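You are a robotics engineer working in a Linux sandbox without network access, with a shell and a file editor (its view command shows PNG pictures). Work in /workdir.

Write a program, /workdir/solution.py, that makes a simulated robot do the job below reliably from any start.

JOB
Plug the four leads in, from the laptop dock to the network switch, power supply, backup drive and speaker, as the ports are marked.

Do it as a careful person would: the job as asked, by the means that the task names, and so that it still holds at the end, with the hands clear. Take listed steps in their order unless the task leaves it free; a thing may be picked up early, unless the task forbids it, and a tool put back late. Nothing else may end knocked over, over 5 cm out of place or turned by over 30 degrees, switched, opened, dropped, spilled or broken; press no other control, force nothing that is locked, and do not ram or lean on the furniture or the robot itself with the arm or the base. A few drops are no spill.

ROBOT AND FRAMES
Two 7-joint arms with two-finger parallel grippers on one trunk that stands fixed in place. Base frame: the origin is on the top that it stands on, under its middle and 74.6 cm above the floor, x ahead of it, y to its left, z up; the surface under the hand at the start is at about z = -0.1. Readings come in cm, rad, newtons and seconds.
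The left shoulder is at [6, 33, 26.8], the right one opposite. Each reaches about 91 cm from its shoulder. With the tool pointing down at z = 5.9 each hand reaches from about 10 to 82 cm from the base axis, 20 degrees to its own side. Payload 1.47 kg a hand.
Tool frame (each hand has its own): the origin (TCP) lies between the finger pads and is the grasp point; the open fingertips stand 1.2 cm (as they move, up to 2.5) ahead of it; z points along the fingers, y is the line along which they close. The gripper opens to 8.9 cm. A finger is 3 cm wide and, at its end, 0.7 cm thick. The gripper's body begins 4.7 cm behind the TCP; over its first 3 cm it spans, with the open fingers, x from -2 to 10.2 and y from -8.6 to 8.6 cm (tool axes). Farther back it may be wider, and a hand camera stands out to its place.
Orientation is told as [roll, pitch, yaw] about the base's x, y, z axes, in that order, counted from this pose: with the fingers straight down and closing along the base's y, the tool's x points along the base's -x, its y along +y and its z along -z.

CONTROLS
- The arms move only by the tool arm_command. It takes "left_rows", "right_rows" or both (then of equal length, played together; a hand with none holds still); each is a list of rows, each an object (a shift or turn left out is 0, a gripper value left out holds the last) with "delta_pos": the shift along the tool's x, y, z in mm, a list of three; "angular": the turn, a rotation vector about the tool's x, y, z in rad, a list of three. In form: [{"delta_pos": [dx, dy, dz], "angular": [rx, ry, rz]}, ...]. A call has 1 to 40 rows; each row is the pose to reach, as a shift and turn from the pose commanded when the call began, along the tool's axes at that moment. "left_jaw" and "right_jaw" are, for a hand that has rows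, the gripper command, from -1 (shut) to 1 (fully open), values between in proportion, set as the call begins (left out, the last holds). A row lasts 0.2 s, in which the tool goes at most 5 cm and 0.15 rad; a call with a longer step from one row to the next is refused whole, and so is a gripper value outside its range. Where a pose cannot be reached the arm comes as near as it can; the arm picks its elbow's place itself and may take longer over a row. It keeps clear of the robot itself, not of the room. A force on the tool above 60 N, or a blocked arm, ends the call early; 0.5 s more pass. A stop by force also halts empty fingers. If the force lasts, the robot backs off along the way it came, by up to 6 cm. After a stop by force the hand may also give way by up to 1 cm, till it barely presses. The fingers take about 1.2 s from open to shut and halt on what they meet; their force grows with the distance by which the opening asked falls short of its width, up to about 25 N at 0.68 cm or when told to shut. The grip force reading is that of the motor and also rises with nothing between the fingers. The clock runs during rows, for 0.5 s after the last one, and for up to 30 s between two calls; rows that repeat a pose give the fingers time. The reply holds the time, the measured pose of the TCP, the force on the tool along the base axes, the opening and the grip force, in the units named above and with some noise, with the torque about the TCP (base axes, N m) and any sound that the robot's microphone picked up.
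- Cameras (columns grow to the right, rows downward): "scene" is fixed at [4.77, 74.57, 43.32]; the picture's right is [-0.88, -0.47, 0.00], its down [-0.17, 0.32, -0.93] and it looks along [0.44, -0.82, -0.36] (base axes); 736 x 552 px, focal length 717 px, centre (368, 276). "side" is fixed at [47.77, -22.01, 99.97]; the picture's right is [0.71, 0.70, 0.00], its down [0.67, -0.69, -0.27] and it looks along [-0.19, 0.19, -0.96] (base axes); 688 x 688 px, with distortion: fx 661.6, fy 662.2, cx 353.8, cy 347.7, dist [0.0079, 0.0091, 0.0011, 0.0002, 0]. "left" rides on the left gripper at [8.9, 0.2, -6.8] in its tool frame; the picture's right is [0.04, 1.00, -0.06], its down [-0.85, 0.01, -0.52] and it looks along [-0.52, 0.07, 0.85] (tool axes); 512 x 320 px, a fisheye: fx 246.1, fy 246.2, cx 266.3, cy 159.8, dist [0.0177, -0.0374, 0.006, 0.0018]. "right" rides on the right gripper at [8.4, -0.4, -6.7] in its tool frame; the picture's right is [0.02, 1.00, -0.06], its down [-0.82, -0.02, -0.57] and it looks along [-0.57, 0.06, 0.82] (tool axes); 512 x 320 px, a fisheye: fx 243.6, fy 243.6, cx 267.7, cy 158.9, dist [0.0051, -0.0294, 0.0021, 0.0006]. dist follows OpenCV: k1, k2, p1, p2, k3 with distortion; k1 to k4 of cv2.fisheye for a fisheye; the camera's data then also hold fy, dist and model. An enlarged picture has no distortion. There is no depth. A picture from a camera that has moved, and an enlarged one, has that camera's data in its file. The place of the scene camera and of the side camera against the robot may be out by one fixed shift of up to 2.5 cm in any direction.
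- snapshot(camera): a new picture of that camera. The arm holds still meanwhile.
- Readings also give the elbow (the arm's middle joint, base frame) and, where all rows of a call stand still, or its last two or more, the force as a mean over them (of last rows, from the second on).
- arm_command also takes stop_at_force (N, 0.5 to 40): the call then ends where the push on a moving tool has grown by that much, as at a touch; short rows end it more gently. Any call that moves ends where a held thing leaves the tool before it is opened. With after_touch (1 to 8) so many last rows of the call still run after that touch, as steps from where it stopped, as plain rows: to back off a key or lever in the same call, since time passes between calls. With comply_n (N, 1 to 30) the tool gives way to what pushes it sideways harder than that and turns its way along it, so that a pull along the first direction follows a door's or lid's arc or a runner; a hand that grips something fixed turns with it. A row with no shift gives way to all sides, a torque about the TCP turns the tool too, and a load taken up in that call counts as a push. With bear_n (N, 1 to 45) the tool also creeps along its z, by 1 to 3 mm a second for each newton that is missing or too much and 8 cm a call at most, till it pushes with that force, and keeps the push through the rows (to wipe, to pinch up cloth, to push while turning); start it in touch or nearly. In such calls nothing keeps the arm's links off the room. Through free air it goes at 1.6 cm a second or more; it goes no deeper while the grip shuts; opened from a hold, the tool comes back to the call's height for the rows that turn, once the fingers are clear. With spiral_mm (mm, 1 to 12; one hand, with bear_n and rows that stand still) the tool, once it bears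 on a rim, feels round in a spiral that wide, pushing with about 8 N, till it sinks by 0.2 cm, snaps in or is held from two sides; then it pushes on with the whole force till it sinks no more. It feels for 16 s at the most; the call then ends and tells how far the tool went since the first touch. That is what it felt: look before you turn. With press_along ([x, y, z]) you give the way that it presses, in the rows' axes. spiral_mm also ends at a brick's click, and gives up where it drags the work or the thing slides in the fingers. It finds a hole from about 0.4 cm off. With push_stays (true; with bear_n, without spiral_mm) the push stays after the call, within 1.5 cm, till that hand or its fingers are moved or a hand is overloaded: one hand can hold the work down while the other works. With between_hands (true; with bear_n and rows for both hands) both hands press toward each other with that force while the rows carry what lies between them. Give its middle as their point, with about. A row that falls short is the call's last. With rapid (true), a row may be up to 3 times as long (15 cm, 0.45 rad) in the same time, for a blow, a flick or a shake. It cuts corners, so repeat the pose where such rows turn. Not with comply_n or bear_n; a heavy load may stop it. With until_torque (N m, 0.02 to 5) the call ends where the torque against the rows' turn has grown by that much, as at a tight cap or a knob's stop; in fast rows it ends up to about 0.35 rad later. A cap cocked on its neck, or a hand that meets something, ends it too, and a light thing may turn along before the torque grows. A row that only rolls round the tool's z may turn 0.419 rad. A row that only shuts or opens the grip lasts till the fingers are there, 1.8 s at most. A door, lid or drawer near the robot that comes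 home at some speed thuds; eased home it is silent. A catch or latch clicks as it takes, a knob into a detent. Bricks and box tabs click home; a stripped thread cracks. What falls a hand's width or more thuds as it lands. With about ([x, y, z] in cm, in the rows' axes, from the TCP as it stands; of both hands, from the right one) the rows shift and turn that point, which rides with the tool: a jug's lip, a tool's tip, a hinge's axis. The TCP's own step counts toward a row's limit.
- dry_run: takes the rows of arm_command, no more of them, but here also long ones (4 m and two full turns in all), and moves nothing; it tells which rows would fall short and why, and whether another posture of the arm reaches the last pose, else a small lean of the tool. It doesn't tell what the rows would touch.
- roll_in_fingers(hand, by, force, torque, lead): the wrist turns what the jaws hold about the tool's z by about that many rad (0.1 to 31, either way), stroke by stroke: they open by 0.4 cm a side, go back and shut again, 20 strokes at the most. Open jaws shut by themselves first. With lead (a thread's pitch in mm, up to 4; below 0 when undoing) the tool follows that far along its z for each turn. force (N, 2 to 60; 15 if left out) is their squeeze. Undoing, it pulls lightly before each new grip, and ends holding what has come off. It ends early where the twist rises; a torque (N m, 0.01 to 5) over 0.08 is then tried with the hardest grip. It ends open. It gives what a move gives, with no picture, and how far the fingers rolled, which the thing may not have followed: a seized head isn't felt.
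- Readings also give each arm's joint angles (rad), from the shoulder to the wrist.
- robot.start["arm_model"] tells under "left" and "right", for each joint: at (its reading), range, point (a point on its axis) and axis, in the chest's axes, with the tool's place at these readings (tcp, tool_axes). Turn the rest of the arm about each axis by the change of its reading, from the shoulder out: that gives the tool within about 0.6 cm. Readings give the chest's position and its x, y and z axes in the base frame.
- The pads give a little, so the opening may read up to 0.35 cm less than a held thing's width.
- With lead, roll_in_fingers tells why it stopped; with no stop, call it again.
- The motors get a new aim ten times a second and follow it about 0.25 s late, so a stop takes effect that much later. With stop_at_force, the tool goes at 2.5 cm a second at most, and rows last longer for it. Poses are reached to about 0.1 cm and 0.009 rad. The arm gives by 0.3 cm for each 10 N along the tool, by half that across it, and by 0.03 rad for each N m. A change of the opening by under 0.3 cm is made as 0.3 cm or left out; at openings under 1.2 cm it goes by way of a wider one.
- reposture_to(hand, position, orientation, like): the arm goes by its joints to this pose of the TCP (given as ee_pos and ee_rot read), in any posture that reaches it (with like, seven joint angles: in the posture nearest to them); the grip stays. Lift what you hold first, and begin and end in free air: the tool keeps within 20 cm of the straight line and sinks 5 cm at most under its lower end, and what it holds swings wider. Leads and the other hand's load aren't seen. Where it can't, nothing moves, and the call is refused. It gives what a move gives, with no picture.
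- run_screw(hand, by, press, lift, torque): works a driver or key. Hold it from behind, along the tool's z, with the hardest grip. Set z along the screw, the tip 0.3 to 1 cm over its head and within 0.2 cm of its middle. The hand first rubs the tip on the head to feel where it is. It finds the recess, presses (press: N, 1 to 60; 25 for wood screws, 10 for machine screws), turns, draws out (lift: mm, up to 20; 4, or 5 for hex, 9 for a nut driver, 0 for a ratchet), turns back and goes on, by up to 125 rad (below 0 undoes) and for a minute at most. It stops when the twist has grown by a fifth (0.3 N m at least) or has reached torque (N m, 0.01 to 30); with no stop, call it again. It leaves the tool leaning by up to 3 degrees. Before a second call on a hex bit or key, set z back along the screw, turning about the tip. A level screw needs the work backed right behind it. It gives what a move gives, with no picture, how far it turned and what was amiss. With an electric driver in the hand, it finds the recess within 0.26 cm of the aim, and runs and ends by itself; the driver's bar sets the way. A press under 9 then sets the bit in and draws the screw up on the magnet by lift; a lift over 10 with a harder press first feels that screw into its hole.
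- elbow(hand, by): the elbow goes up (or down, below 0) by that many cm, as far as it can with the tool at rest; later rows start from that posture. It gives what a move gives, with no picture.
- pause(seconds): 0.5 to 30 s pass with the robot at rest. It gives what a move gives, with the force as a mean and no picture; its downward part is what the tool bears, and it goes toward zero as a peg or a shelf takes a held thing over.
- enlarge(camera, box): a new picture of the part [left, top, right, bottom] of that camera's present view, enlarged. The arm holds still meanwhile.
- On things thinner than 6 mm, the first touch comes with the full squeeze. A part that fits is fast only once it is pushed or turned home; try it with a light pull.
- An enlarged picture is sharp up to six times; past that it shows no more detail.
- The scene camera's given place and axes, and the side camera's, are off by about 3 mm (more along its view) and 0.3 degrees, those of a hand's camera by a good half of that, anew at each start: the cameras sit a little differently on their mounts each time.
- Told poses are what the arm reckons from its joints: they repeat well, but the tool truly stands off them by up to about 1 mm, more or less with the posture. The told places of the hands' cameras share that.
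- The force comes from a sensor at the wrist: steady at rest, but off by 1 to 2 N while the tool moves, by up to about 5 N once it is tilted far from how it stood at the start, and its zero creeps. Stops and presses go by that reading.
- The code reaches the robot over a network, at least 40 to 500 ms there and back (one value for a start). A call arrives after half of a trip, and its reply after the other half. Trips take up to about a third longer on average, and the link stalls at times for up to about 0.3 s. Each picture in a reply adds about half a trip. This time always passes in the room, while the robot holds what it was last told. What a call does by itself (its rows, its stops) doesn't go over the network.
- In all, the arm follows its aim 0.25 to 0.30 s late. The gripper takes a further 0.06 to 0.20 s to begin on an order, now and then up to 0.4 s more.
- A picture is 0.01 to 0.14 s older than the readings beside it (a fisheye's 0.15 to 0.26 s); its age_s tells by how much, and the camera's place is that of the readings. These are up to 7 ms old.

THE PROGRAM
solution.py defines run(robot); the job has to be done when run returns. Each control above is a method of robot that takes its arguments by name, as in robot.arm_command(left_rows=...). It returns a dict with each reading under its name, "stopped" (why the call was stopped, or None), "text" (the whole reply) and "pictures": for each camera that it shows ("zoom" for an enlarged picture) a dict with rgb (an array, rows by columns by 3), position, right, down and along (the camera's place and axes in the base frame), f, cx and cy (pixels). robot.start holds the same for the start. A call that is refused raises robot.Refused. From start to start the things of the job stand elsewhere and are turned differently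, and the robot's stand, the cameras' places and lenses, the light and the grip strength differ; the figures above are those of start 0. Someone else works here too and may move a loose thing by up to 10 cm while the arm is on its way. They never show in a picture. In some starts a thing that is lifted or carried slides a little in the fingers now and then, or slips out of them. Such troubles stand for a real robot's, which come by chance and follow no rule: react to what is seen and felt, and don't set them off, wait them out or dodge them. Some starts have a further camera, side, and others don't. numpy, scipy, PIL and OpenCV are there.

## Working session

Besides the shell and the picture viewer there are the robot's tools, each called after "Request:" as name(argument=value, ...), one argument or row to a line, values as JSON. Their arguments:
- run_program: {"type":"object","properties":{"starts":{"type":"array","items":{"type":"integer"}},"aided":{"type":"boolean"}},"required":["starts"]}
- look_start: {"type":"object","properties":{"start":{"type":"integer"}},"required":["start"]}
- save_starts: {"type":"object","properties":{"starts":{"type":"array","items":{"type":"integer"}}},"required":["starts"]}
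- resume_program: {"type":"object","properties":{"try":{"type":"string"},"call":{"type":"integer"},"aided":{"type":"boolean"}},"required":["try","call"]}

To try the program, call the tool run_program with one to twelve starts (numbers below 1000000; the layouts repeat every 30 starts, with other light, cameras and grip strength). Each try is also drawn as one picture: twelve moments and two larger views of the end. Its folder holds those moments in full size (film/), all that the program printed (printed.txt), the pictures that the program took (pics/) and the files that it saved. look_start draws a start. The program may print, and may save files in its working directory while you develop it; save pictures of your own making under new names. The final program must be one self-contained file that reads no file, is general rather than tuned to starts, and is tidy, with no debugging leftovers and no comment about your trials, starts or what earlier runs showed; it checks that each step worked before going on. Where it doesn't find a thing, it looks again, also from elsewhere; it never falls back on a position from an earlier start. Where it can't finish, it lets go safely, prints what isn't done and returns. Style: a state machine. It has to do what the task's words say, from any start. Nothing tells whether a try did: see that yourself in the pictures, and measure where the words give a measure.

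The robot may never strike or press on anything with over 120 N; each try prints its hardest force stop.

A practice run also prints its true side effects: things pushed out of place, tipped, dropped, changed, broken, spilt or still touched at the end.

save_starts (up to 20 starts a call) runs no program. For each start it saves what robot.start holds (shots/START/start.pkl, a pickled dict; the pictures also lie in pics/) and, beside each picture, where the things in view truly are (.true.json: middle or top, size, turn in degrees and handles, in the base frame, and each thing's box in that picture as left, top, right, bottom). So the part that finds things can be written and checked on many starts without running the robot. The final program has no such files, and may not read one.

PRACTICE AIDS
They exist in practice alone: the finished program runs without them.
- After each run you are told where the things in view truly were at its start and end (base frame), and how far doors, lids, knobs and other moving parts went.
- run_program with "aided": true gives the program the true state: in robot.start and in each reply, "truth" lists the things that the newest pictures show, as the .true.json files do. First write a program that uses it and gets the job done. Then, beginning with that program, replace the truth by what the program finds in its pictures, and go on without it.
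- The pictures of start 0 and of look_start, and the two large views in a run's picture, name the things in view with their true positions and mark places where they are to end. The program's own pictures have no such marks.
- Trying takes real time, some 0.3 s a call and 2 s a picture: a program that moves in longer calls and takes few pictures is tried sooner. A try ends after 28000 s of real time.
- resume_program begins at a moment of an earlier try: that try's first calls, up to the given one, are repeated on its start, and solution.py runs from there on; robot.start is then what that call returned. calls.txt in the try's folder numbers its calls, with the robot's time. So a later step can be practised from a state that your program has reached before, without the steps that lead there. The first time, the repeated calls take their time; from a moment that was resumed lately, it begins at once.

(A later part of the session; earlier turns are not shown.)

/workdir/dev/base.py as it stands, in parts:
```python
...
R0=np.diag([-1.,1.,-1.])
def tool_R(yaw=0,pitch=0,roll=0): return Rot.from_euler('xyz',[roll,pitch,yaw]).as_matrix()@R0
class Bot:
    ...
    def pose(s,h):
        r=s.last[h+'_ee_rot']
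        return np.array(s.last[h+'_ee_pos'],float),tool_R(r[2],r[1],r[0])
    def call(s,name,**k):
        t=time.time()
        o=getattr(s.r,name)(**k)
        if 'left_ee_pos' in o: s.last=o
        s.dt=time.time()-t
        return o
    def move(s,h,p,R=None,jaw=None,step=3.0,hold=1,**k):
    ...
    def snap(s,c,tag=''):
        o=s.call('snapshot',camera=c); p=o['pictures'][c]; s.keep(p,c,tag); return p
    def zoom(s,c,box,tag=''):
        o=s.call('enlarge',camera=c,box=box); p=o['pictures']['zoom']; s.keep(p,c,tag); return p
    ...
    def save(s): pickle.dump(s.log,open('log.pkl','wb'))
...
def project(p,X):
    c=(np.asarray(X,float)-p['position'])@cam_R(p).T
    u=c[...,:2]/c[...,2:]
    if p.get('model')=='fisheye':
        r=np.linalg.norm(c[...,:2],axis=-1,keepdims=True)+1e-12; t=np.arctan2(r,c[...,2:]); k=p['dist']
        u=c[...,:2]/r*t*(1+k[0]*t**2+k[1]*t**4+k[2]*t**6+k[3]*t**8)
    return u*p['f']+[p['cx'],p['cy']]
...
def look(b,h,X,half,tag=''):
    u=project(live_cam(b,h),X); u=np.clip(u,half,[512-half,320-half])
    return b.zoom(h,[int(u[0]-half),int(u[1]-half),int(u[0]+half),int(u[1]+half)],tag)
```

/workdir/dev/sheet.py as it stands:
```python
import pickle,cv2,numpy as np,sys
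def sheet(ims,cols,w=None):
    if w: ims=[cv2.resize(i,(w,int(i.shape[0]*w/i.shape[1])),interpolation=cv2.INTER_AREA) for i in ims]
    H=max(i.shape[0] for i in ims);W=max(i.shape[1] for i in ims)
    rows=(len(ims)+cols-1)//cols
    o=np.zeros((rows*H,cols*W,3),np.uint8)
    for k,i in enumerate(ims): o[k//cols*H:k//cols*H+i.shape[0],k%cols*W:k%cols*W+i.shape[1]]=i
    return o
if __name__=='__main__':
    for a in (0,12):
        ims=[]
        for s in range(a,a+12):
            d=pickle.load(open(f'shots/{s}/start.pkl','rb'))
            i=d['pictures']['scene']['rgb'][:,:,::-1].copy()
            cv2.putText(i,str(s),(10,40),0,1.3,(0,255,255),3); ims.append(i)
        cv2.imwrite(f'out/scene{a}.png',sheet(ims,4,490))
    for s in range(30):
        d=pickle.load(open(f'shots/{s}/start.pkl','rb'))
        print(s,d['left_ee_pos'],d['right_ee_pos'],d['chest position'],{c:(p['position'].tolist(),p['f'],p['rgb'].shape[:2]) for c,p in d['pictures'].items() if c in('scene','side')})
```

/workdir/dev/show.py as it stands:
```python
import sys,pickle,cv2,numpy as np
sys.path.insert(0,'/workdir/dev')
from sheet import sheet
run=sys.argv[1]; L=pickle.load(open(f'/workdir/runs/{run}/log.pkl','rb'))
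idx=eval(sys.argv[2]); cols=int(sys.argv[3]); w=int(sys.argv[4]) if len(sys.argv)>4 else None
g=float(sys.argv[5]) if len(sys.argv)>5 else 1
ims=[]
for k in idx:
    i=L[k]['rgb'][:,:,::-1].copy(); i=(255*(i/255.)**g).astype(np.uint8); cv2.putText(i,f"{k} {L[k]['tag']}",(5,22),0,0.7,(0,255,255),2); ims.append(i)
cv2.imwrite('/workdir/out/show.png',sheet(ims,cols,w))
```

```bash
cd /workdir; sed -e "s/the force on the tool changed by as much as was asked; the commanded pose now[ lie]*//; s/stopped in row/row/; s/ hand): //; s/, 'size.*//" runs/006_start0/printed.txt | grep -v -E "^(right_|left_|chest|ening|right j|left j)" | head -80 | cut -c1-220; python dev/show.py 006_start0 "range(0,24)" 6 320
```

```text
===== network dN {'name': 'network plug', 'centre': [36.7, -0.7, 0.5]
down [35.94, -0.5, 2.48] [0.003, 0.005, -0.192] [0.1, 0.0, 0.4] 3.14 0.0 10.7 []
shut [35.84, -0.55, 2.48] [0.002, -0.008, -0.192] [0.3, -0.1, 0.7] 1.47 24.7 12.4 []
pre [44.46, 2.78, 4.63] [0.003, -0.002, 0.229] [0.2, 0.3, -0.3] 1.47 24.6 17.1 []
in -1.16 [44.89, 2.8, 4.6] [-0.005, -0.002, 0.229] [-0.8, -0.2, 0.4] 1.47 24.8 21.1 ['row 9 (left']
spiral 0.18 [46.22, 3.02, 4.87] [0.01, 0.058, 0.222] [-0.7, -0.4, 0.0] 1.54 24.7 25.7 ['the left tool went since the first touch: [1.33, 0.21, 0.23]', 'heard: snap', 'row 5 (leftit sank and bears again, or is held from t
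2.745]
the left tool went since the first touch: [1.33, 0.21, 0.23]
heard: snap
row 5 (leftit sank and bears again, or is held from two sides; the commanded pose is now the measured one
in 0.11 [46.15, 3.02, 4.74] [0.003, 0.014, 0.224] [0.5, -1.4, -3.0] 1.54 24.6 27.8 ['row 7 (left']
in 0.11 [46.14, 3.03, 4.74] [-0.003, 0.007, 0.224] [-12.9, -3.0, 3.6] 1.54 24.8 30.1 []
pull 0.10 [46.13, 3.03, 4.73] [-0.005, 0.002, 0.225] [1.3, -2.5, -2.0] 1.47 25.4 33.8 ['row 15 (left']
again 0.09 [46.12, 3.02, 4.73] [-0.002, -0.003, 0.229] [-8.2, -2.4, 2.0] 1.47 24.8 36.8 []
open [46.13, 3.02, 4.74] [-0.002, 0.0, 0.229] [-0.3, -0.1, 0.1] 2.4 0.0 39.4 []
real 46.91653108596802
===== network sw {'name': 'network plug', 'centre': [30.3, 26.1, 0.5]
down [29.47, 26.16, 2.45] [0.005, -0.002, -0.051] [0.1, 0.3, -0.3] 3.07 0.1 49.9 []
shut [29.46, 26.18, 2.53] [-0.002, -0.005, -0.051] [0.1, 0.6, -0.4] 1.54 25.0 51.7 []
pre [37.3, 33.19, 4.62] [0.002, -0.005, 0.232] [-0.3, 0.5, -0.2] 1.54 24.8 56.4 []
in -0.97 [37.94, 33.34, 4.67] [-0.002, 0.002, 0.223] [-0.4, -0.1, 0.5] 1.54 24.4 60.5 ['row 10 (left']
spiral 0.29 [39.18, 33.56, 4.79] [-0.005, 0.059, 0.227] [0.2, -0.2, 0.0] 1.47 25.5 64.2 ['the left tool went since the first touch: [1.01, 0.21, 0.12]', 'heard: snap', 'row 5 (leftit sank and bears again, or is held from
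the left tool went since the first touch: [1.01, 0.21, 0.12]
heard: snap
row 5 (leftit sank and bears again, or is held from two sides; the commanded pose is now the measured one
in 0.20 [39.09, 33.54, 4.69] [0.0, 0.018, 0.225] [-0.2, 0.0, -1.0] 1.47 25.5 66.1 ['row 6 (left']
in 0.18 [39.07, 33.54, 4.67] [0.0, 0.01, 0.227] [-13.0, -5.9, 4.6] 1.47 25.1 68.3 []
pull 0.16 [39.06, 33.53, 4.67] [0.002, 0.005, 0.227] [-0.4, 0.1, -0.3] 1.47 24.4 70.4 ['row 7 (left']
again 0.15 [39.05, 33.53, 4.68] [-0.004, -0.002, 0.229] [-8.0, -5.2, 2.5] 1.54 24.7 73.4 []
open [39.05, 33.53, 4.68] [-0.004, -0.002, 0.23] [0.1, 0.8, -0.3] 2.4 0.1 76.0 []
real 47.302273750305176
===== power dP {'name': 'power plug', 'centre': [37.0, 5.3, 0.5]
down [36.68, 4.92, 2.52] [0.0, -0.002, 0.977] [-0.1, 0.2, 0.0] 3.07 0.1 86.9 []
shut [36.63, 4.76, 2.51] [-0.002, -0.002, 0.977] [0.1, 0.3, -0.2] 1.22 24.4 88.7 []
pre [43.84, 7.13, 4.69] [-0.002, -0.002, 0.23] [-0.3, 0.6, -0.1] 1.22 25.2 93.3 []
in -0.86 [44.17, 7.21, 4.69] [0.002, 0.002, 0.225] [-0.5, -0.2, -0.1] 1.22 24.5 96.8 ['row 7 (left']
spiral 0.14 [45.17, 7.31, 4.95] [0.01, 0.049, 0.22] [-0.7, -1.0, -0.8] 1.22 25.5 102.1 ['the left tool went since the first touch: [1.02, 0.09, 0.25]', 'heard: snap', 'row 5 (leftit sank and bears again, or is held from 
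2.745]
the left tool went since the first touch: [1.02, 0.09, 0.25]
heard: snap
row 5 (leftit sank and bears again, or is held from two sides; the commanded pose is now the measured one
in 0.11 [45.14, 7.3, 4.87] [0.005, 0.014, 0.222] [-1.4, 1.3, -2.2] 1.22 24.6 104.3 ['row 8 (left']
in 0.10 [45.13, 7.28, 4.85] [0.004, 0.007, 0.23] [-15.4, 0.0, 6.6] 1.22 25.2 106.7 []
pull 0.08 [45.11, 7.28, 4.83] [-0.001, 0.0, 0.234] [-5.4, -0.2, 1.0] 1.22 24.7 110.9 []
again 0.09 [45.12, 7.28, 4.85] [0.003, 0.005, 0.231] [-14.5, -0.5, 4.5] 1.22 25.0 113.9 []
open [45.12, 7.28, 4.85] [0.004, 0.007, 0.232] [0.2, 0.5, -0.1] 2.43 0.0 116.7 []
real 47.025779247283936
===== power su {'name': 'power plug', 'centre': [39.8, 15.1, 0.5]
down [39.23, 15.12, 2.53] [-0.002, -0.003, 0.023] [-0.3, 0.6, -0.4] 3.17 0.2 126.8 []
shut [39.29, 15.01, 2.47] [0.007, 0.0, 0.014] [-0.3, 0.2, 0.1] 1.15 24.8 128.6 []
pre [40.97, 19.15, 4.74] [-0.001, -0.004, 0.223] [-0.2, 0.1, -0.6] 1.15 24.7 132.7 []
in -0.78 [41.4, 19.32, 4.63] [0.0, 0.003, 0.233] [-0.7, -0.1, 0.2] 1.15 24.6 136.2 ['row 7 (left']
spiral 0.21 [42.4, 19.41, 4.83] [0.004, 0.042, 0.22] [-0.3, 0.2, -0.9] 1.15 24.9 141.6 ['the left tool went since the first touch: [1.03, 0.1, 0.22]', 'heard: snap', 'row 5 (leftit sank and bears again, or is held from t
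 -2.745]
the left tool went since the first touch: [1.03, 0.1, 0.22]
heard: snap
row 5 (leftit sank and bears again, or is held from two sides; the commanded pose is now the measured one
in 0.16 [42.35, 19.39, 4.76] [0.005, 0.015, 0.222] [-0.8, 0.2, -0.4] 1.15 25.0 143.7 ['row 8 (left']
in 0.16 [42.35, 19.41, 4.74] [0.002, 0.016, 0.22] [-13.2, -5.8, 5.0] 1.15 25.0 145.8 []
pull 0.14 [42.33, 19.41, 4.73] [-0.002, 0.008, 0.222] [0.8, -2.0, -1.6] 1.15 25.4 150.0 ['row 17 (left']
again 0.14 [42.33, 19.4, 4.73] [0.002, 0.009, 0.224] [-9.1, -4.5, 3.6] 1.15 25.1 153.0 []
open [42.33, 19.4, 4.72] [0.0, 0.009, 0.224] [0.0, 0.4, -0.5] 2.43 0.1 155.6 []
real 43.36019778251648
===== drive dD {'name': 'drive plug', 'centre': [48.6, -11.9, 0.4]
down [47.99, -11.71, 2.53] [-0.004, -0.002, -0.335] [0.5, -0.1, 0.1] 3.07 0.1 167.3 []
shut [48.1, -11.69, 2.45] [-0.004, -0.002, -0.335] [0.4, -0.1, 0.6] 1.73 24.4 169.1 []
pre [46.76, -5.73, 4.73] [-0.002, -0.005, 0.227] [0.4, 0.0, -0.1] 1.66 25.3 173.5 []
in -0.74 [47.24, -5.64, 4.81] [0.005, 0.005, 0.227] [0.2, -0.5, 0.2] 1.66 25.3 177.1 ['row 7 (right']
spiral 0.22 [48.18, -5.46, 4.99] [-0.018, 0.065, 0.229] [-0.2, -0.2, -0.2] 1.66 24.8 181.2 ['the right tool went since the first touch: [0.93, 0.18, 0.14]', 'heard: snap', 'row 5 (rightit sank and bears again, or is held
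1]
the right tool went since the first touch: [0.93, 0.18, 0.14]
heard: snap
row 5 (rightit sank and bears again, or is held from two sides; the commanded pose is now the measured one
in 0.14 [48.11, -5.5, 4.86] [-0.011, 0.033, 0.227] [-0.7, -0.5, -0.5] 1.66 24.8 182.9 ['row 5 (right']
in 0.11 [48.08, -5.51, 4.82] [-0.005, 0.012, 0.229] [-17.3, -8.4, 9.7] 1.66 25.3 185.0 []
pull 0.09 [48.06, -5.51, 4.8] [-0.004, 0.002, 0.227] [-6.0, -4.9, 3.7] 1.66 24.9 189.3 []
again 0.11 [48.08, -5.51, 4.82] [-0.005, 0.012, 0.229] [-16.1, -8.0, 8.0] 1.66 24.6 192.3 []
open [48.08, -5.51, 4.82] [-0.005, 0.012, 0.229] [0.4, 0.0, 0.3] 2.4 0.1 194.7 []
real 38.45242691040039
===== sound dS {'name': 'sound plug', 'centre': [32.0, -7.1, 0.5]
```

View /workdir/out/show.png

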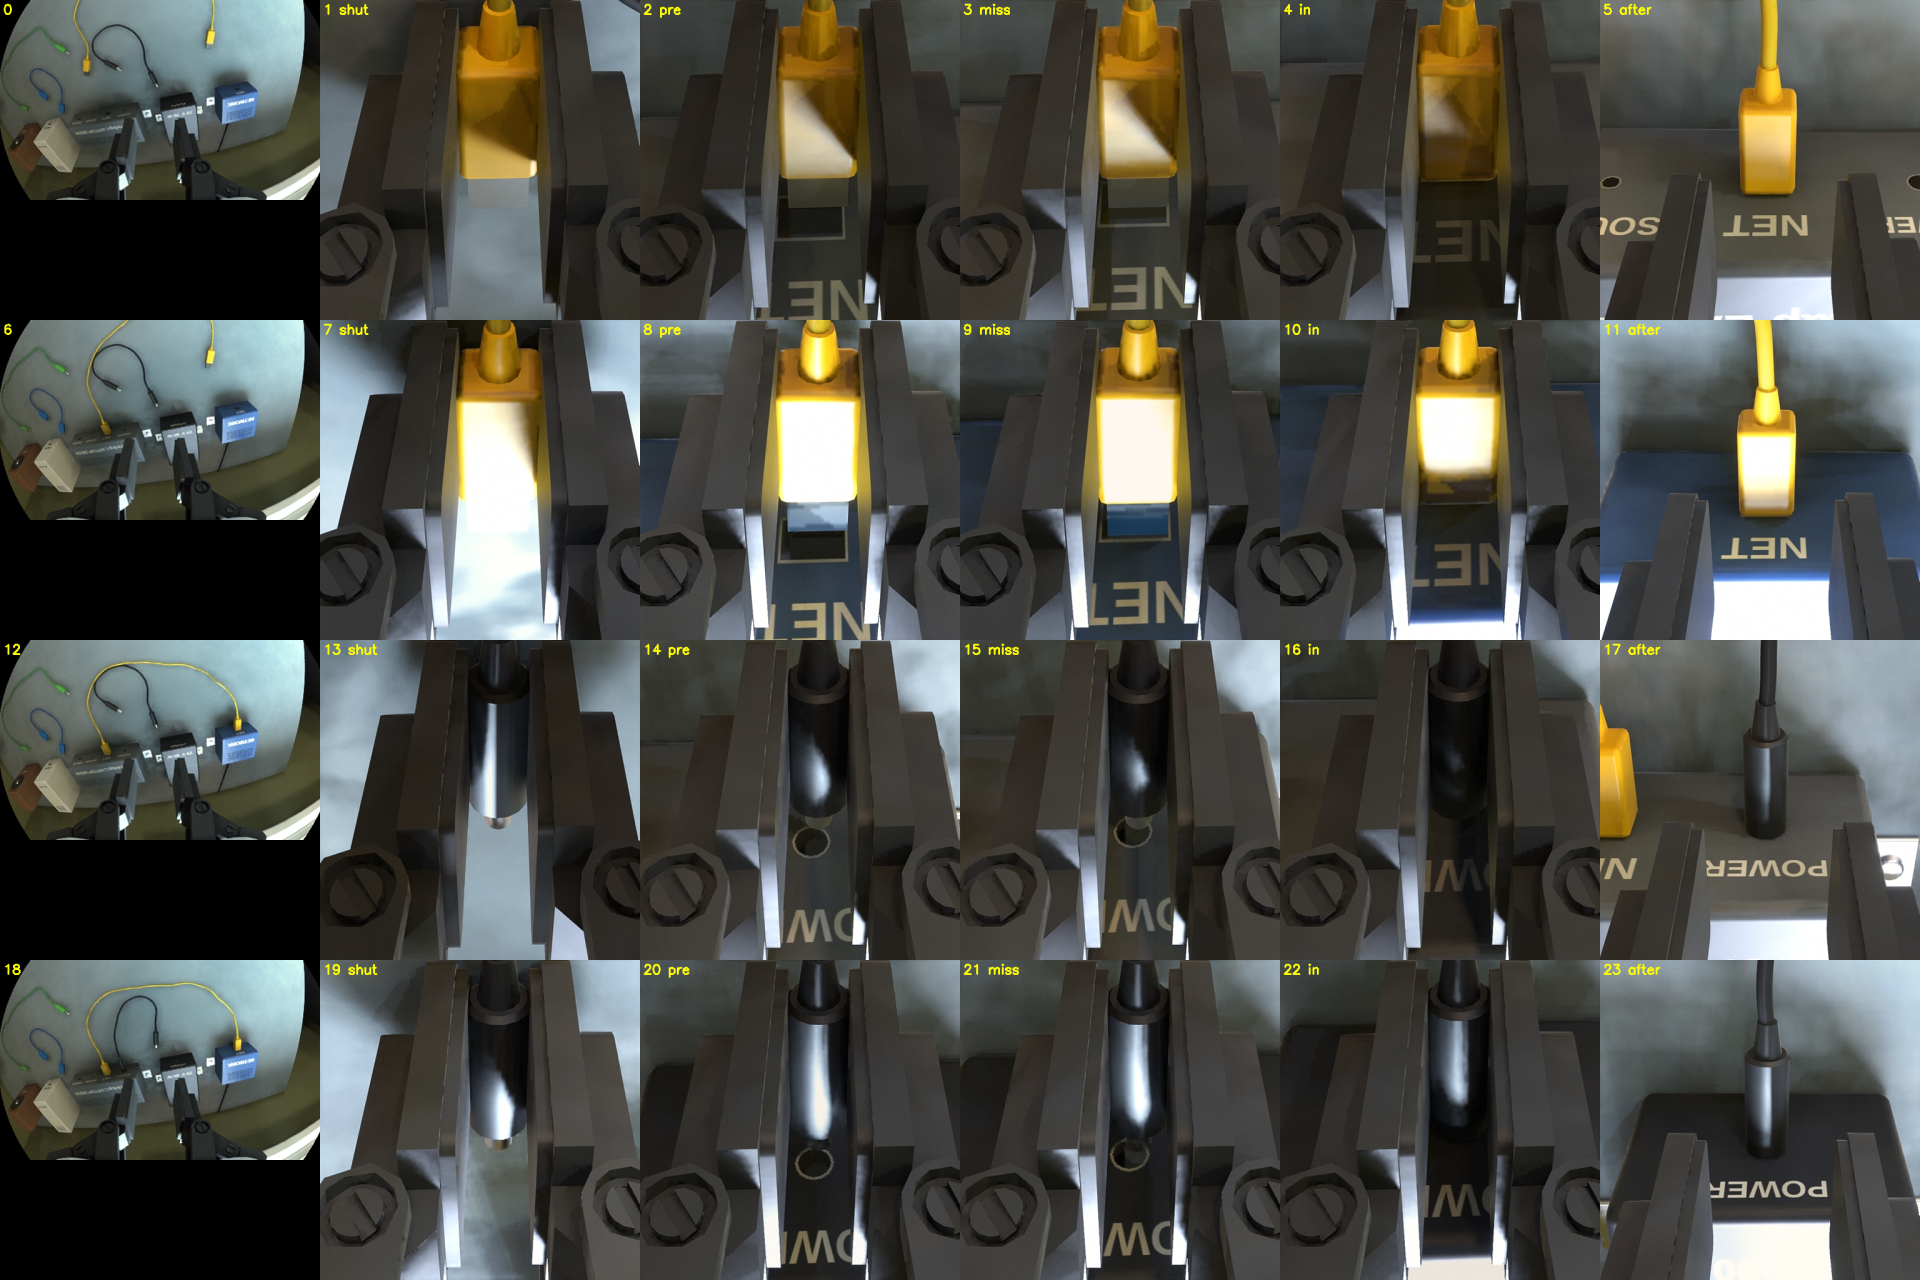

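View /workdir/runs/006_start0/film.png

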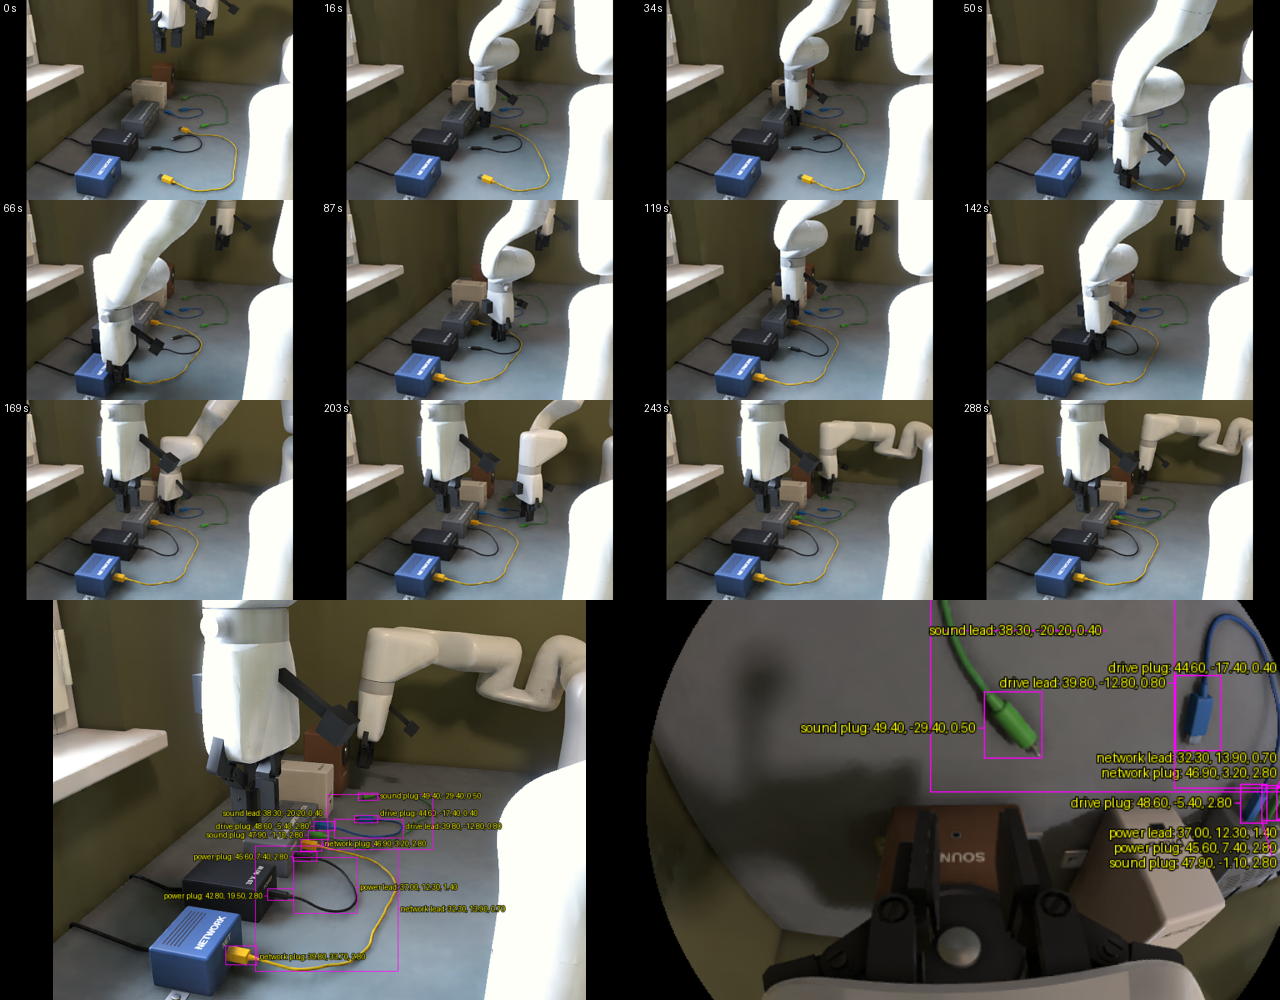

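```bash
cd /workdir; sed -n '136,150p' runs/006_start0/calls.txt | tr '\n' ';'; cat dev/base.py > solution.py; cat >> solution.py <<'E'
def brief(o,h,tag=''):
    ex=[l for l in o['text'].split('\n') if not l.startswith(('left','right','chest','clock'))]
    print(tag,*[o[h+'_'+k] for k in ('ee_pos','ee_rot','wrist_force','wrist_torque','joint angles','elbow')],o['clock'],[e[:200] for e in ex])
def dry(b,h,p,R):
    p0,Ra=b.pose(h); d=Ra.T@(np.array(p,float)-p0); w=Rot.from_matrix(Ra.T@R).as_rotvec()
    t=time.time(); o=b.r.dry_run(**{h+'_rows':[{'delta_pos':(d*10).tolist(),'angular':w.tolist()}]}); print('DRY',p,{k:v for k,v in o.items() if k not in('truth',)},time.time()-t)
def run(robot):
    b=Bot(robot);h='right'
    yaw=np.radians(13.1); n=np.array([np.cos(yaw),np.sin(yaw),0])
    brief(robot.start,h,'start')
    dry(b,h,[48.9,-30.1,2.5],tool_R(.94))
    dry(b,h,[30,-30.1,2.5],tool_R(-1.3))
    dry(b,h,[20,-26,2.5],tool_R(0))
    dry(b,h,[42,28,2.5],tool_R(0.7))
    brief(b.move(h,[48.9,-30.1,5.5],tool_R(.94)),h)
    brief(b.move(h,[48.9,-30.1,2.5],tool_R(.94),step=.5),h)
    brief(b.move(h,[44,-30.1,8],tool_R(yaw),step=2),h)
    brief(b.call('elbow',hand=h,by=30),h,'elbow')
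    P=np.array([56.11,-31.33,4.7])
    b.move(h,P-n*8,tool_R(yaw))
    brief(b.move(h,P-n*2,tool_R(yaw),step=.3,stop_at_force=4),h,'touch')
    brief(b.move(h,b.pose(h)[0]+n*.2,hold=3),h,'push')
    c='scene';u=project(robot.start['pictures'][c] if c in robot.start['pictures'] else b.snap(c),[54,-31,9]); b.zoom(c,[int(u[0]-70),int(u[1]-70),int(u[0]+70),int(u[1]+70)])
    b.save()
E
```

```text
136 231.9 s arm_command;137 234.5 s arm_command;138 236.5 s arm_command;139 236.6 s enlarge;140 237.6 s arm_command;141 240.0 s arm_command;142 240.1 s snapshot;143 243.0 s arm_command;144 244.0 s arm_command;145 245.3 s arm_command;146 245.3 s enlarge;147 246.8 s arm_command;148 248.8 s arm_command;149 250.2 s arm_command;150 250.3 s enlarge;
```

Request:
resume_program(
  try="runs/006_start0",
  call=141,
)

```text
start 0: the program ran to its end; ended at 254 s after 13 calls; force stops 0; side effects: the hand isn't clear of dock sound lead b; picture: runs/007_start0/film.png
truly, at the start (base frame, cm): network lead middle [21.2, 10.4, 0.1]; network plug middle [36.7, -0.7, 0.5], turned -101.0 degrees; network plug middle [30.3, 26.1, 0.5], turned -94.0 degrees; power lead middle [31.8, 7.1, 0.1]; power plug middle [36.8, 5.3, 0.5], turned -30.0 degrees; power plug middle [39.8, 14.4, 0.5], turned -64.0 degrees; drive lead middle [39.8, -15.7, 0.1]; drive plug middle [48.6, -11.9, 0.4], turned -109.0 degrees; drive plug middle [44.2, -17.6, 0.4], turned -44.0 degrees; sound lead middle [33.9, -28.4, 0.1]; sound plug middle [32.0, -7.1, 0.5], turned -36.0 degrees; sound plug middle [49.1, -29.4, 0.5], turned -17.0 degrees
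truly, at the end (base frame, cm): network lead middle [32.3, 13.9, 0.7]; network plug middle [46.9, 3.2, 2.8], turned -77.0 degrees; network plug middle [39.8, 33.7, 2.8], turned -77.0 degrees; power lead middle [37.0, 12.3, 1.4]; power plug middle [45.6, 7.4, 2.8], turned -77.0 degrees; power plug middle [42.8, 19.5, 2.8], turned -78.0 degrees; drive lead middle [39.8, -12.8, 0.8]; drive plug middle [48.6, -5.4, 2.8], turned -77.0 degrees; drive plug middle [44.6, -17.4, 0.4], turned -65.0 degrees; sound lead middle [38.3, -20.2, 0.4]; sound plug middle [47.9, -1.1, 2.8], turned -77.0 degrees; sound plug middle [49.4, -29.4, 0.5], turned -36.0 degrees
start [34.94, -14.94, 25.1] [0.0, -0.004, -0.003] [0.0, 0.0, 0.0] [-0.02, 0.0, 0.0] [1.614, -0.744, -0.838, 2.377, -0.545, 1.349, -2.077] [10.7, -50.08, 50.7] 240.0 []
DRY [48.9, -30.1, 2.5] {'stopped': None, 'text': 'right hand would fall short: row 1 (row 1: joint 7 at its end (1 is at the shoulder); short by 1.0 cm and 0.052 rad; another posture of the arm reaches the last pose)', 'right hand would fall short': 'row 1 (row 1: joint 7 at its end (1 is at the shoulder); short by 1.0 cm and 0.052 rad; another posture of the arm reaches the last pose)', 'pictures': {}} 0.24421954154968262
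DRY [30, -30.1, 2.5] {'stopped': None, 'text': 'every row is in reach', 'every row is in reach': '', 'pictures': {}} 0.07984328269958496
DRY [20, -26, 2.5] {'stopped': None, 'text': 'right hand would fall short: row 1 (row 1: joint 2, 4 at its end (1 is at the shoulder); short by 2.3 cm and 0.0 rad; another posture of the arm reaches the last pose)', 'right hand would fall short': 'row 1 (row 1: joint 2, 4 at its end (1 is at the shoulder); short by 2.3 cm and 0.0 rad; another posture of the arm reaches the last pose)', 'pictures': {}} 0.20954537391662598
DRY [42, 28, 2.5] {'stopped': None, 'text': 'every row is in reach', 'every row is in reach': '', 'pictures': {}} 0.27086472511291504
 [48.32, -29.79, 5.89] [0.009, 0.005, 0.899] [0.2, 0.1, 0.1] [-0.05, 0.03, 0.0] [1.841, -1.62, -1.449, 2.274, -1.52, 1.7, -3.065] [18.9, -59.81, 26.0] 243.1 []
 [48.37, -29.86, 4.88] [0.007, 0.007, 0.888] [0.0, -0.1, 0.5] [0.0, 0.01, 0.01] [1.831, -1.546, -1.501, 2.278, -1.499, 1.614, -3.06] [18.6, -59.9, 27.91] 244.2 []
 [43.98, -30.07, 8.08] [-0.002, 0.0, 0.234] [0.0, 0.1, 0.2] [-0.02, 0.0, 0.0] [1.71, -1.501, -1.41, 2.428, -1.405, 1.623, -2.37] [15.19, -61.19, 29.71] 246.2 []
elbow [44.0, -30.07, 8.07] [-0.002, 0.0, 0.234] [0.1, 0.4, 0.2] [-0.07, 0.02, 0.01] [1.555, -0.295, -1.506, 2.534, -0.48, 0.686, -2.941] [11.1, -41.3, 54.91] 248.1 []
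touch [50.77, -32.57, 4.65] [0.0, 0.002, 0.227] [0.2, -0.2, -0.3] [0.0, 0.05, 0.02] [2.056, -0.536, -2.047, 2.281, -0.737, 0.742, -2.834] [18.1, -45.9, 50.79] 252.2 ["stopped in row 11 (right hand): the force on the tool changed by as much as was asked; the commanded pose now lies on the row's line, as far along as the tool got"]
push [50.81, -32.57, 4.62] [0.0, -0.004, 0.227] [-3.8, -0.7, -0.8] [0.05, -0.23, 0.05] [2.054, -0.538, -2.047, 2.283, -0.742, 0.737, -2.833] [18.11, -45.9, 50.72] 253.6 []
```

```bash
cd /workdir; python dev/show.py 007_start0 "[-1]" 1 800 0.6; cat > dev/kin.py <<'E'
import sys; sys.path.insert(0,'/workdir/dev')
from base import *
np.set_printoptions(precision=2,suppress=True,linewidth=200)
d=pickle.load(open('/workdir/shots/0/start.pkl','rb'))
for s in range(0,30,3):
    e=pickle.load(open(f'/workdir/shots/{s}/start.pkl','rb')); print(s,e['left_joint angles'],e['right_joint angles'],[(np.round(R0.T@(e['pictures'][h]['position']-e[h+'_ee_pos']),1),np.round(R0.T@e['pictures'][h]['along'],2),e['pictures'][h]['f']) for h in('left','right')])
E
python dev/kin.py
```

```text
0 [0.833, -0.353, -0.199, 2.124, -0.07, 1.363, -2.484] [1.025, -0.469, -0.382, 2.183, -0.171, 1.4, -2.431] [(array([ 8.8,  0.2, -6.7]), array([-0.52,  0.07,  0.85]), 246.1), (array([ 8.5, -0.5, -6.8]), array([-0.57,  0.06,  0.82]), 243.6)]
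3 [0.892, -0.305, -0.227, 2.03, -0.068, 1.41, -2.456] [1.738, -0.499, -1.19, 2.061, -0.478, 1.311, -2.416] [(array([ 8.5, -0.5, -6.4]), array([-0.45,  0.06,  0.89]), 249.7), (array([ 8.8,  0.5, -6.7]), array([-0.56,  0.04,  0.83]), 251.8)]
6 [1.276, -0.387, -0.752, 2.14, -0.274, 1.304, -2.505] [1.072, -0.501, -0.417, 2.164, -0.197, 1.443, -2.414] [(array([ 8.6, -0.4, -6.5]), array([-0.55, -0.06,  0.83]), 261.9), (array([ 9.3, -0.2, -7. ]), array([-0.51,  0.03,  0.86]), 275.0)]
9 [0.541, -0.304, -0.15, 2.194, -0.047, 1.248, -2.728] [0.864, -0.291, -0.208, 2.154, -0.063, 1.274, -2.457] [(array([ 9.1,  0.1, -6.4]), array([-0.45,  0.05,  0.89]), 248.0), (array([ 8.6,  0.5, -7.1]), array([-0.46, -0.06,  0.89]), 258.7)]
12 [-1.168, -0.41, 0.571, 2.086, 0.22, 1.41, 2.47] [0.759, 0.04, 0.075, 1.817, -0.002, 1.288, -2.307] [(array([ 8.8,  0.5, -7. ]), array([-0.49, -0.05,  0.87]), 242.9), (array([ 9.2, -0.3, -6.6]), array([-0.52,  0.05,  0.85]), 252.4)]
15 [1.265, -0.428, -0.749, 2.157, -0.295, 1.319, -2.503] [1.021, -0.497, -0.384, 2.199, -0.182, 1.41, -2.433] [(array([ 9. , -0.2, -6.6]), array([-0.5 , -0.05,  0.86]), 249.8), (array([ 9.4, -0.2, -6.9]), array([-0.47, -0.02,  0.88]), 248.9)]
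18 [0.845, -0.494, -0.457, 2.231, -0.215, 1.368, -2.66] [0.695, -0.129, -0.187, 2.047, -0.026, 1.22, -2.623] [(array([ 8.8, -0. , -6.9]), array([-0.5 ,  0.01,  0.87]), 252.3), (array([ 9.4,  0.4, -7.1]), array([-0.54, -0.06,  0.84]), 252.7)]
21 [1.274, -0.403, -0.764, 2.182, -0.288, 1.271, -2.501] [1.026, -0.45, -0.377, 2.161, -0.166, 1.405, -2.431] [(array([ 8.7,  0.3, -6.7]), array([-0.48, -0.  ,  0.88]), 262.2), (array([ 8.6,  0.3, -6.6]), array([-0.57, -0.05,  0.82]), 264.0)]
24 [1.262, -0.436, -0.74, 2.136, -0.297, 1.347, -2.503] [1.072, -0.51, -0.417, 2.168, -0.202, 1.449, -2.417] [(array([ 9.2,  0.5, -6.6]), array([-0.52, -0.01,  0.86]), 245.6), (array([ 9.4, -0.3, -7.1]), array([-0.55,  0.01,  0.83]), 245.8)]
27 [1.246, -0.508, -0.754, 2.232, -0.351, 1.311, -2.489] [1.152, -0.321, -0.641, 2.086, -0.195, 1.321, -2.557] [(array([ 9. , -0.4, -6.7]), array([-0.49,  0.06,  0.87]), 248.0), (array([ 8.6,  0. , -6.5]), array([-0.46, -0.02,  0.89]), 247.8)]
```

View /workdir/out/show.png

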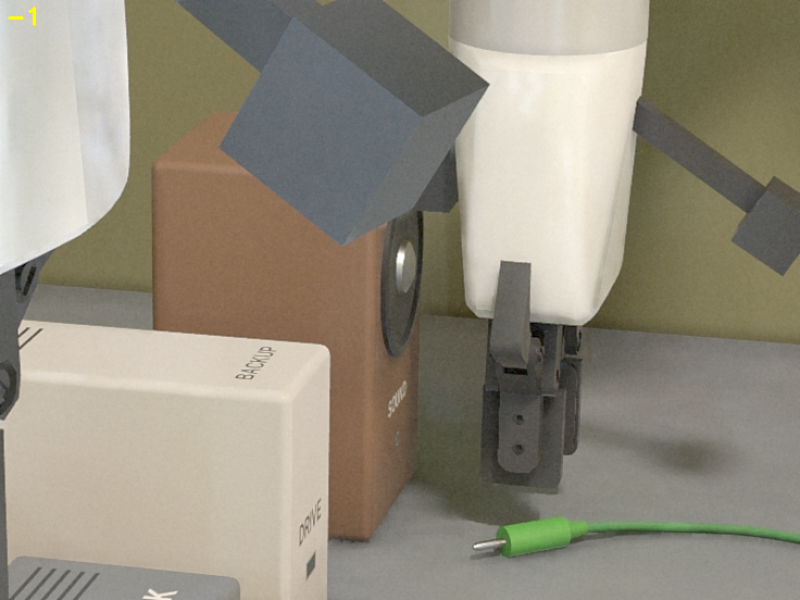

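```bash
cd /workdir; cat >> dev/base.py <<'E'
from scipy.optimize import least_squares
def turn(axis,a): return cv2.Rodrigues(np.asarray(axis,float)*a)[0]
class Arm:
    def __init__(s,start,h):
        m=start['arm_model'][h]; s.h=h
        s.at=np.array(m['at']); s.lim=np.array(m['range']); c=np.array(start['chest position'])
        s.pt=np.array(m['point'])+c; s.ax=np.array(m['axis']); s.tcp=np.array(m['tcp'])+c; s.R=np.array(m['tool_axes']).T
    def fk(s,q):
        R=np.eye(3);t=np.zeros(3);P=[];A=[]
        for p,a,d in zip(s.pt,s.ax,q-s.at):
            P.append(R@p+t);A.append(R@a); R=R@turn(a,d); t=P[-1]-R@p
        return R@s.tcp+t,R@s.R,np.array(P),np.array(A)
    def ik(s,p,R,side,m7=.3):
        lo,hi=(s.lim+[.12,-.12]).T
        lo[6],hi[6]=(-.6,s.lim[6,1]-m7) if side>0 else (s.lim[6,0]+m7,.6)
        az=np.arctan2(p[1]-s.pt[0,1],p[0]-s.pt[0,0]); lat=np.array([-np.sin(az),np.cos(az),0])
        def f(q):
            t,Q,P,A=s.fk(q); return np.r_[(t-p)*20,cv2.Rodrigues(Q@R.T)[0].ravel()*400,(P[3]-P[0])@lat*.1,q[2]*.3]
        def J(q):
            t,Q,P,A=s.fk(q); e=np.cross(A,P[3]-P)@lat*.1; e[3:]=0
            return np.vstack([np.cross(A,t-P).T*20,A.T*400,e,np.eye(7)[2]*.3])
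        r=least_squares(f,[az*s.ax[0,2],.1,0,2.2,0,.8,2.4*side],J,bounds=(lo,hi),max_nfev=60)
        return r.x,np.linalg.norm(r.fun[:6])/20,s.fk(r.x)[2][3]
def brief(o,h,tag=''):
    ex=[l for l in o['text'].split('\n') if not l.startswith(('left','right','chest','clock'))]
    print(tag,*[o[h+'_'+k] for k in ('ee_pos','ee_rot','wrist_force','opening','elbow')],o[h+'_joint angles'][6],o['clock'],[e[:60] for e in ex])
def rpy(R): return Rot.from_matrix(R@R0).as_euler('xyz').tolist()
def repost(b,h,p,R,side):
    q,e,el=Arm(b.model,h).ik(np.array(p,float),R,side)
    return b.call('reposture_to',hand=h,position=[float(v) for v in p],orientation=rpy(R),like=q.tolist())
E
cat > dev/kin.py <<'E'
import sys; sys.path.insert(0,'/workdir/dev')
from base import *
np.set_printoptions(precision=2,suppress=True,linewidth=200)
d=pickle.load(open('/workdir/shots/0/start.pkl','rb'))
A={h:Arm(d,h) for h in('left','right')}
t,Q,P,_=A['right'].fk(np.array([1.841,-1.62,-1.449,2.274,-1.52,1.7,-3.065])); print(t,rpy(Q),P[3])
for h,p,y,pt in(('right',[48.9,-30.1,2.5],.94,-.37),('right',[53,-32,4.7],.23,-.37),('right',[45,-36,4.7],-.25,-.37),('right',[27,-26,2.5],-.3,-.37),('right',[30,-38,2.5],-.6,-.37),('right',[24,-24,2.5],-.5,0),('right',[17,-8,2.5],1.3,0),('left',[19,24,2.5],.5,0),('right',[19,24,2.5],.5,0),('left',[49,27,2.5],-1.3,0),('left',[48,35,4.7],.2,0),('left',[24,23,2.5],.4,0),('left',[30,26,2.5],0,0)):
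    for side in(-1,1):
        t=time.time();q,e,el=A[h].ik(np.array(p),tool_R(y,pt),side);print(h,p,y,pt,side,q,round(e,2),el,round(time.time()-t,2))
E
python dev/kin.py
cat dev/base.py > solution.py; cat >> solution.py <<'E'
def run(robot):
    b=Bot(robot);h='right';b.model=pickle.load(open('/workdir/shots/0/start.pkl','rb'));Z=np.array([0,0,1.])
    robot.start.update({'pictures':b.call('snapshot',camera=h)['pictures']})
    yaw=np.radians(13.1); n=np.array([np.cos(yaw),np.sin(yaw),0])
    for p in([40,-45,30],[40,-52,30]):
        brief(repost(b,h,p,tool_R(-1.3,0),-1),h,'rep'); b.zoom(h,[130,20,400,260])
    th=-.36;a=np.radians(54);u=np.array([np.cos(a),np.sin(a),0]);R=tool_R(a,th)
    front=np.array([49.4,-29.4,.47])+1.15*u
    g=front-3.35*u-R@np.array([1.55,0,2.5]); g[2]-=.6
    brief(repost(b,h,g+12*Z-4*n,R,1),h,'rep')
    b.move(h,g+4*Z,R,jaw=-.4); look(b,h,front-u,60)
    b.move(h,g+.6*Z,R)
    brief(b.move(h,g-.5*Z,R,step=.1,stop_at_force=3),h,'touch %.2f'%g[2])
    brief(b.move(h,b.pose(h)[0]+.03*Z,R,jaw=-1,hold=4),h,'shut'); p,Rg=b.pose(h); f=Rg.T@(front-p); f[1]=0; print(f)
    def held(tag): 
        p,R=b.pose(h); look(b,h,p+R@np.array([-.5,0,2.]),50,tag)
    held('shut')
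    b.move(h,p+2.5*Z); R=tool_R(yaw,th); P=np.array([56.2,-31.33,2.77]); T=P-R@f
    brief(b.move(h,T-n*4,R),h); held('far')
    for k in range(4):
        b.move(h,T-n*1.8,R,hold=1+k%2*3); print(np.round(b.pose(h)[0]-(T-n*1.8),2),b.last['right_ee_rot'])
    held('pre')
    def dep(): p,Q=b.pose(h); return 'd %.2f'%((p+Q@f-P)@n)
    brief(b.move(h,T,R,step=.1,stop_at_force=3),h,dep()); held('touch')
    o=b.call('arm_command',right_rows=[{}],bear_n=6,spiral_mm=3,press_along=(R.T@n).tolist()); brief(o,h,'spiral '+dep()); print([k for k in o]); held('sp')
    p=b.pose(h)[0]; b.move(h,p,R)
    for k in range(8):
        o=b.call('arm_command',right_rows=[{'delta_pos':(R.T@n*1.5).tolist()}]*3); brief(o,h,dep())
    held('in')
    for k in range(9):
        o=b.call('arm_command',right_rows=[{'delta_pos':(R.T@n*-2).tolist()}]*3); brief(o,h,dep())
    held('out')
    b.save()
E
```

```text
[ 48.36 -29.81   5.86] [0.009098603243158088, 0.005254295008689569, 0.8974960129278442] [ 18.84 -59.83  26.  ]
right [48.9, -30.1, 2.5] 0.94 -0.37 -1 [ 0.08  0.53 -0.38  2.12 -2.12 -0.64 -2.05] 0.0 [ 25.21 -33.33  49.53] 0.03
right [48.9, -30.1, 2.5] 0.94 -0.37 1 [ 0.08  0.22 -0.03  2.49  1.01  0.35  1.3 ] 0.0 [ 17.61 -32.25  54.2 ] 0.02
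right [53, -32, 4.7] 0.23 -0.37 -1 [-0.85  0.34  0.71  2.48 -0.84  0.08 -2.75] 0.0 [ 17.47 -40.88  53.11] 0.01
right [53, -32, 4.7] 0.23 -0.37 1 [-0.02  0.23  0.11  2.51  0.63  0.05  2.37] 0.0 [ 17.7  -32.62  54.17] 0.02
right [45, -36, 4.7] -0.25 -0.37 -1 [-0.06  0.06 -0.19  2.72 -1.11 -0.01 -2.03] 0.0 [ 12.87 -34.41  55.72] 0.02
right [45, -36, 4.7] -0.25 -0.37 1 [ 1.09  0.13 -0.94  2.77  0.8  -0.06  2.75] 0.0 [ 12.94 -28.86  55.45] 0.01
right [27, -26, 2.5] -0.3 -0.37 -1 [-0.7  -0.4   1.05  2.93 -2.33 -0.16 -0.12] 0.0 [  2.12 -23.75  54.83] 0.02
right [27, -26, 2.5] -0.3 -0.37 1 [-0.37 -0.18  1.51  3.04  1.91 -0.2   2.67] 0.0 [  3.33 -26.35  55.69] 0.01
right [30, -38, 2.5] -0.6 -0.37 -1 [-0.4  -0.22 -0.04  3.02 -1.93  0.07 -1.06] 0.0 [  4.65 -32.65  56.53] 0.02
right [30, -38, 2.5] -0.6 -0.37 1 [-1.14 -0.27  1.53  2.92  2.29 -0.05  1.86] 0.0 [  7.5  -23.77  55.06] 0.02
right [24, -24, 2.5] -0.5 0 -1 [ 1.45 -1.69 -1.57  3.04 -1.57  1.7  -1.3 ] 0.39 [  7.58 -62.5   23.23] 0.01
right [24, -24, 2.5] -0.5 0 1 [ 2.32 -0.29 -1.63  2.74  2.47 -0.48  1.8 ] 0.01 [ 15.73 -35.78  54.79] 0.02
right [17, -8, 2.5] 1.3 0 -1 [ 2.2  -0.35 -1.24  2.9  -0.77  0.48 -2.75] 0.0 [ 14.95 -36.88  54.92] 0.01
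right [17, -8, 2.5] 1.3 0 1 [ 0.54 -0.2   0.71  2.94  0.36  0.38  2.75] 0.0 [  2.62 -31.04  56.31] 0.01
left [19, 24, 2.5] 0.5 0 -1 [ 1.59 -1.9  -1.58  3.04 -1.52  1.98 -1.13] 2.95 [11.7  60.58 17.13] 0.01
left [19, 24, 2.5] 0.5 0 1 [ 1.69 -0.1  -0.98  2.83  2.91 -0.38  1.42] 0.0 [10.34 32.51 56.25] 0.02
right [19, 24, 2.5] 0.5 0 -1 [ 1.35  0.65 -0.    1.75 -0.    0.75 -2.3 ] 0.0 [ 10.86 -11.67  47.  ] 0.0
right [19, 24, 2.5] 0.5 0 1 [ 2.32  1.17 -1.27  1.94  1.57  1.13  2.75] 8.13 [-9.13 -9.38 36.79] 0.01
left [49, 27, 2.5] -1.3 0 -1 [ 0.46  0.7  -0.47  1.76 -2.72 -0.79 -1.52] 0.0 [27.15 25.28 46.28] 0.02
left [49, 27, 2.5] -1.3 0 1 [ 0.14  0.27  0.    2.38 -0.    0.49  1.98] 0.0 [18.66 31.24 53.69] 0.01
left [48, 35, 4.7] 0.2 0 -1 [-0.84  0.25  0.77  2.42 -0.32  0.57 -2.75] 0.0 [15.9  38.6  54.31] 0.01
left [48, 35, 4.7] 0.2 0 1 [ 1.17  0.5  -1.19  2.38  0.75  0.71  2.75] 0.0 [16.56 20.41 51.62] 0.01
left [24, 23, 2.5] 0.4 0 -1 [ 1.49 -1.66 -1.57  3.04 -1.57  1.66 -1.36] 0.09 [ 8.86 62.53 24.16] 0.01
left [24, 23, 2.5] 0.4 0 1 [ 2.4  -0.31 -1.66  2.73  2.45 -0.49  1.76] 0.0 [16.34 35.44 54.61] 0.03
left [30, 26, 2.5] 0 0 -1 [ 0.46 -0.25 -0.23  3.02 -0.16  0.36 -2.75] 0.0 [ 4.61 35.05 56.47] 0.01
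left [30, 26, 2.5] 0 0 1 [-0.72 -0.52  1.28  2.95  1.    0.6   2.75] 0.0 [-0.73 20.49 52.96] 0.01
```

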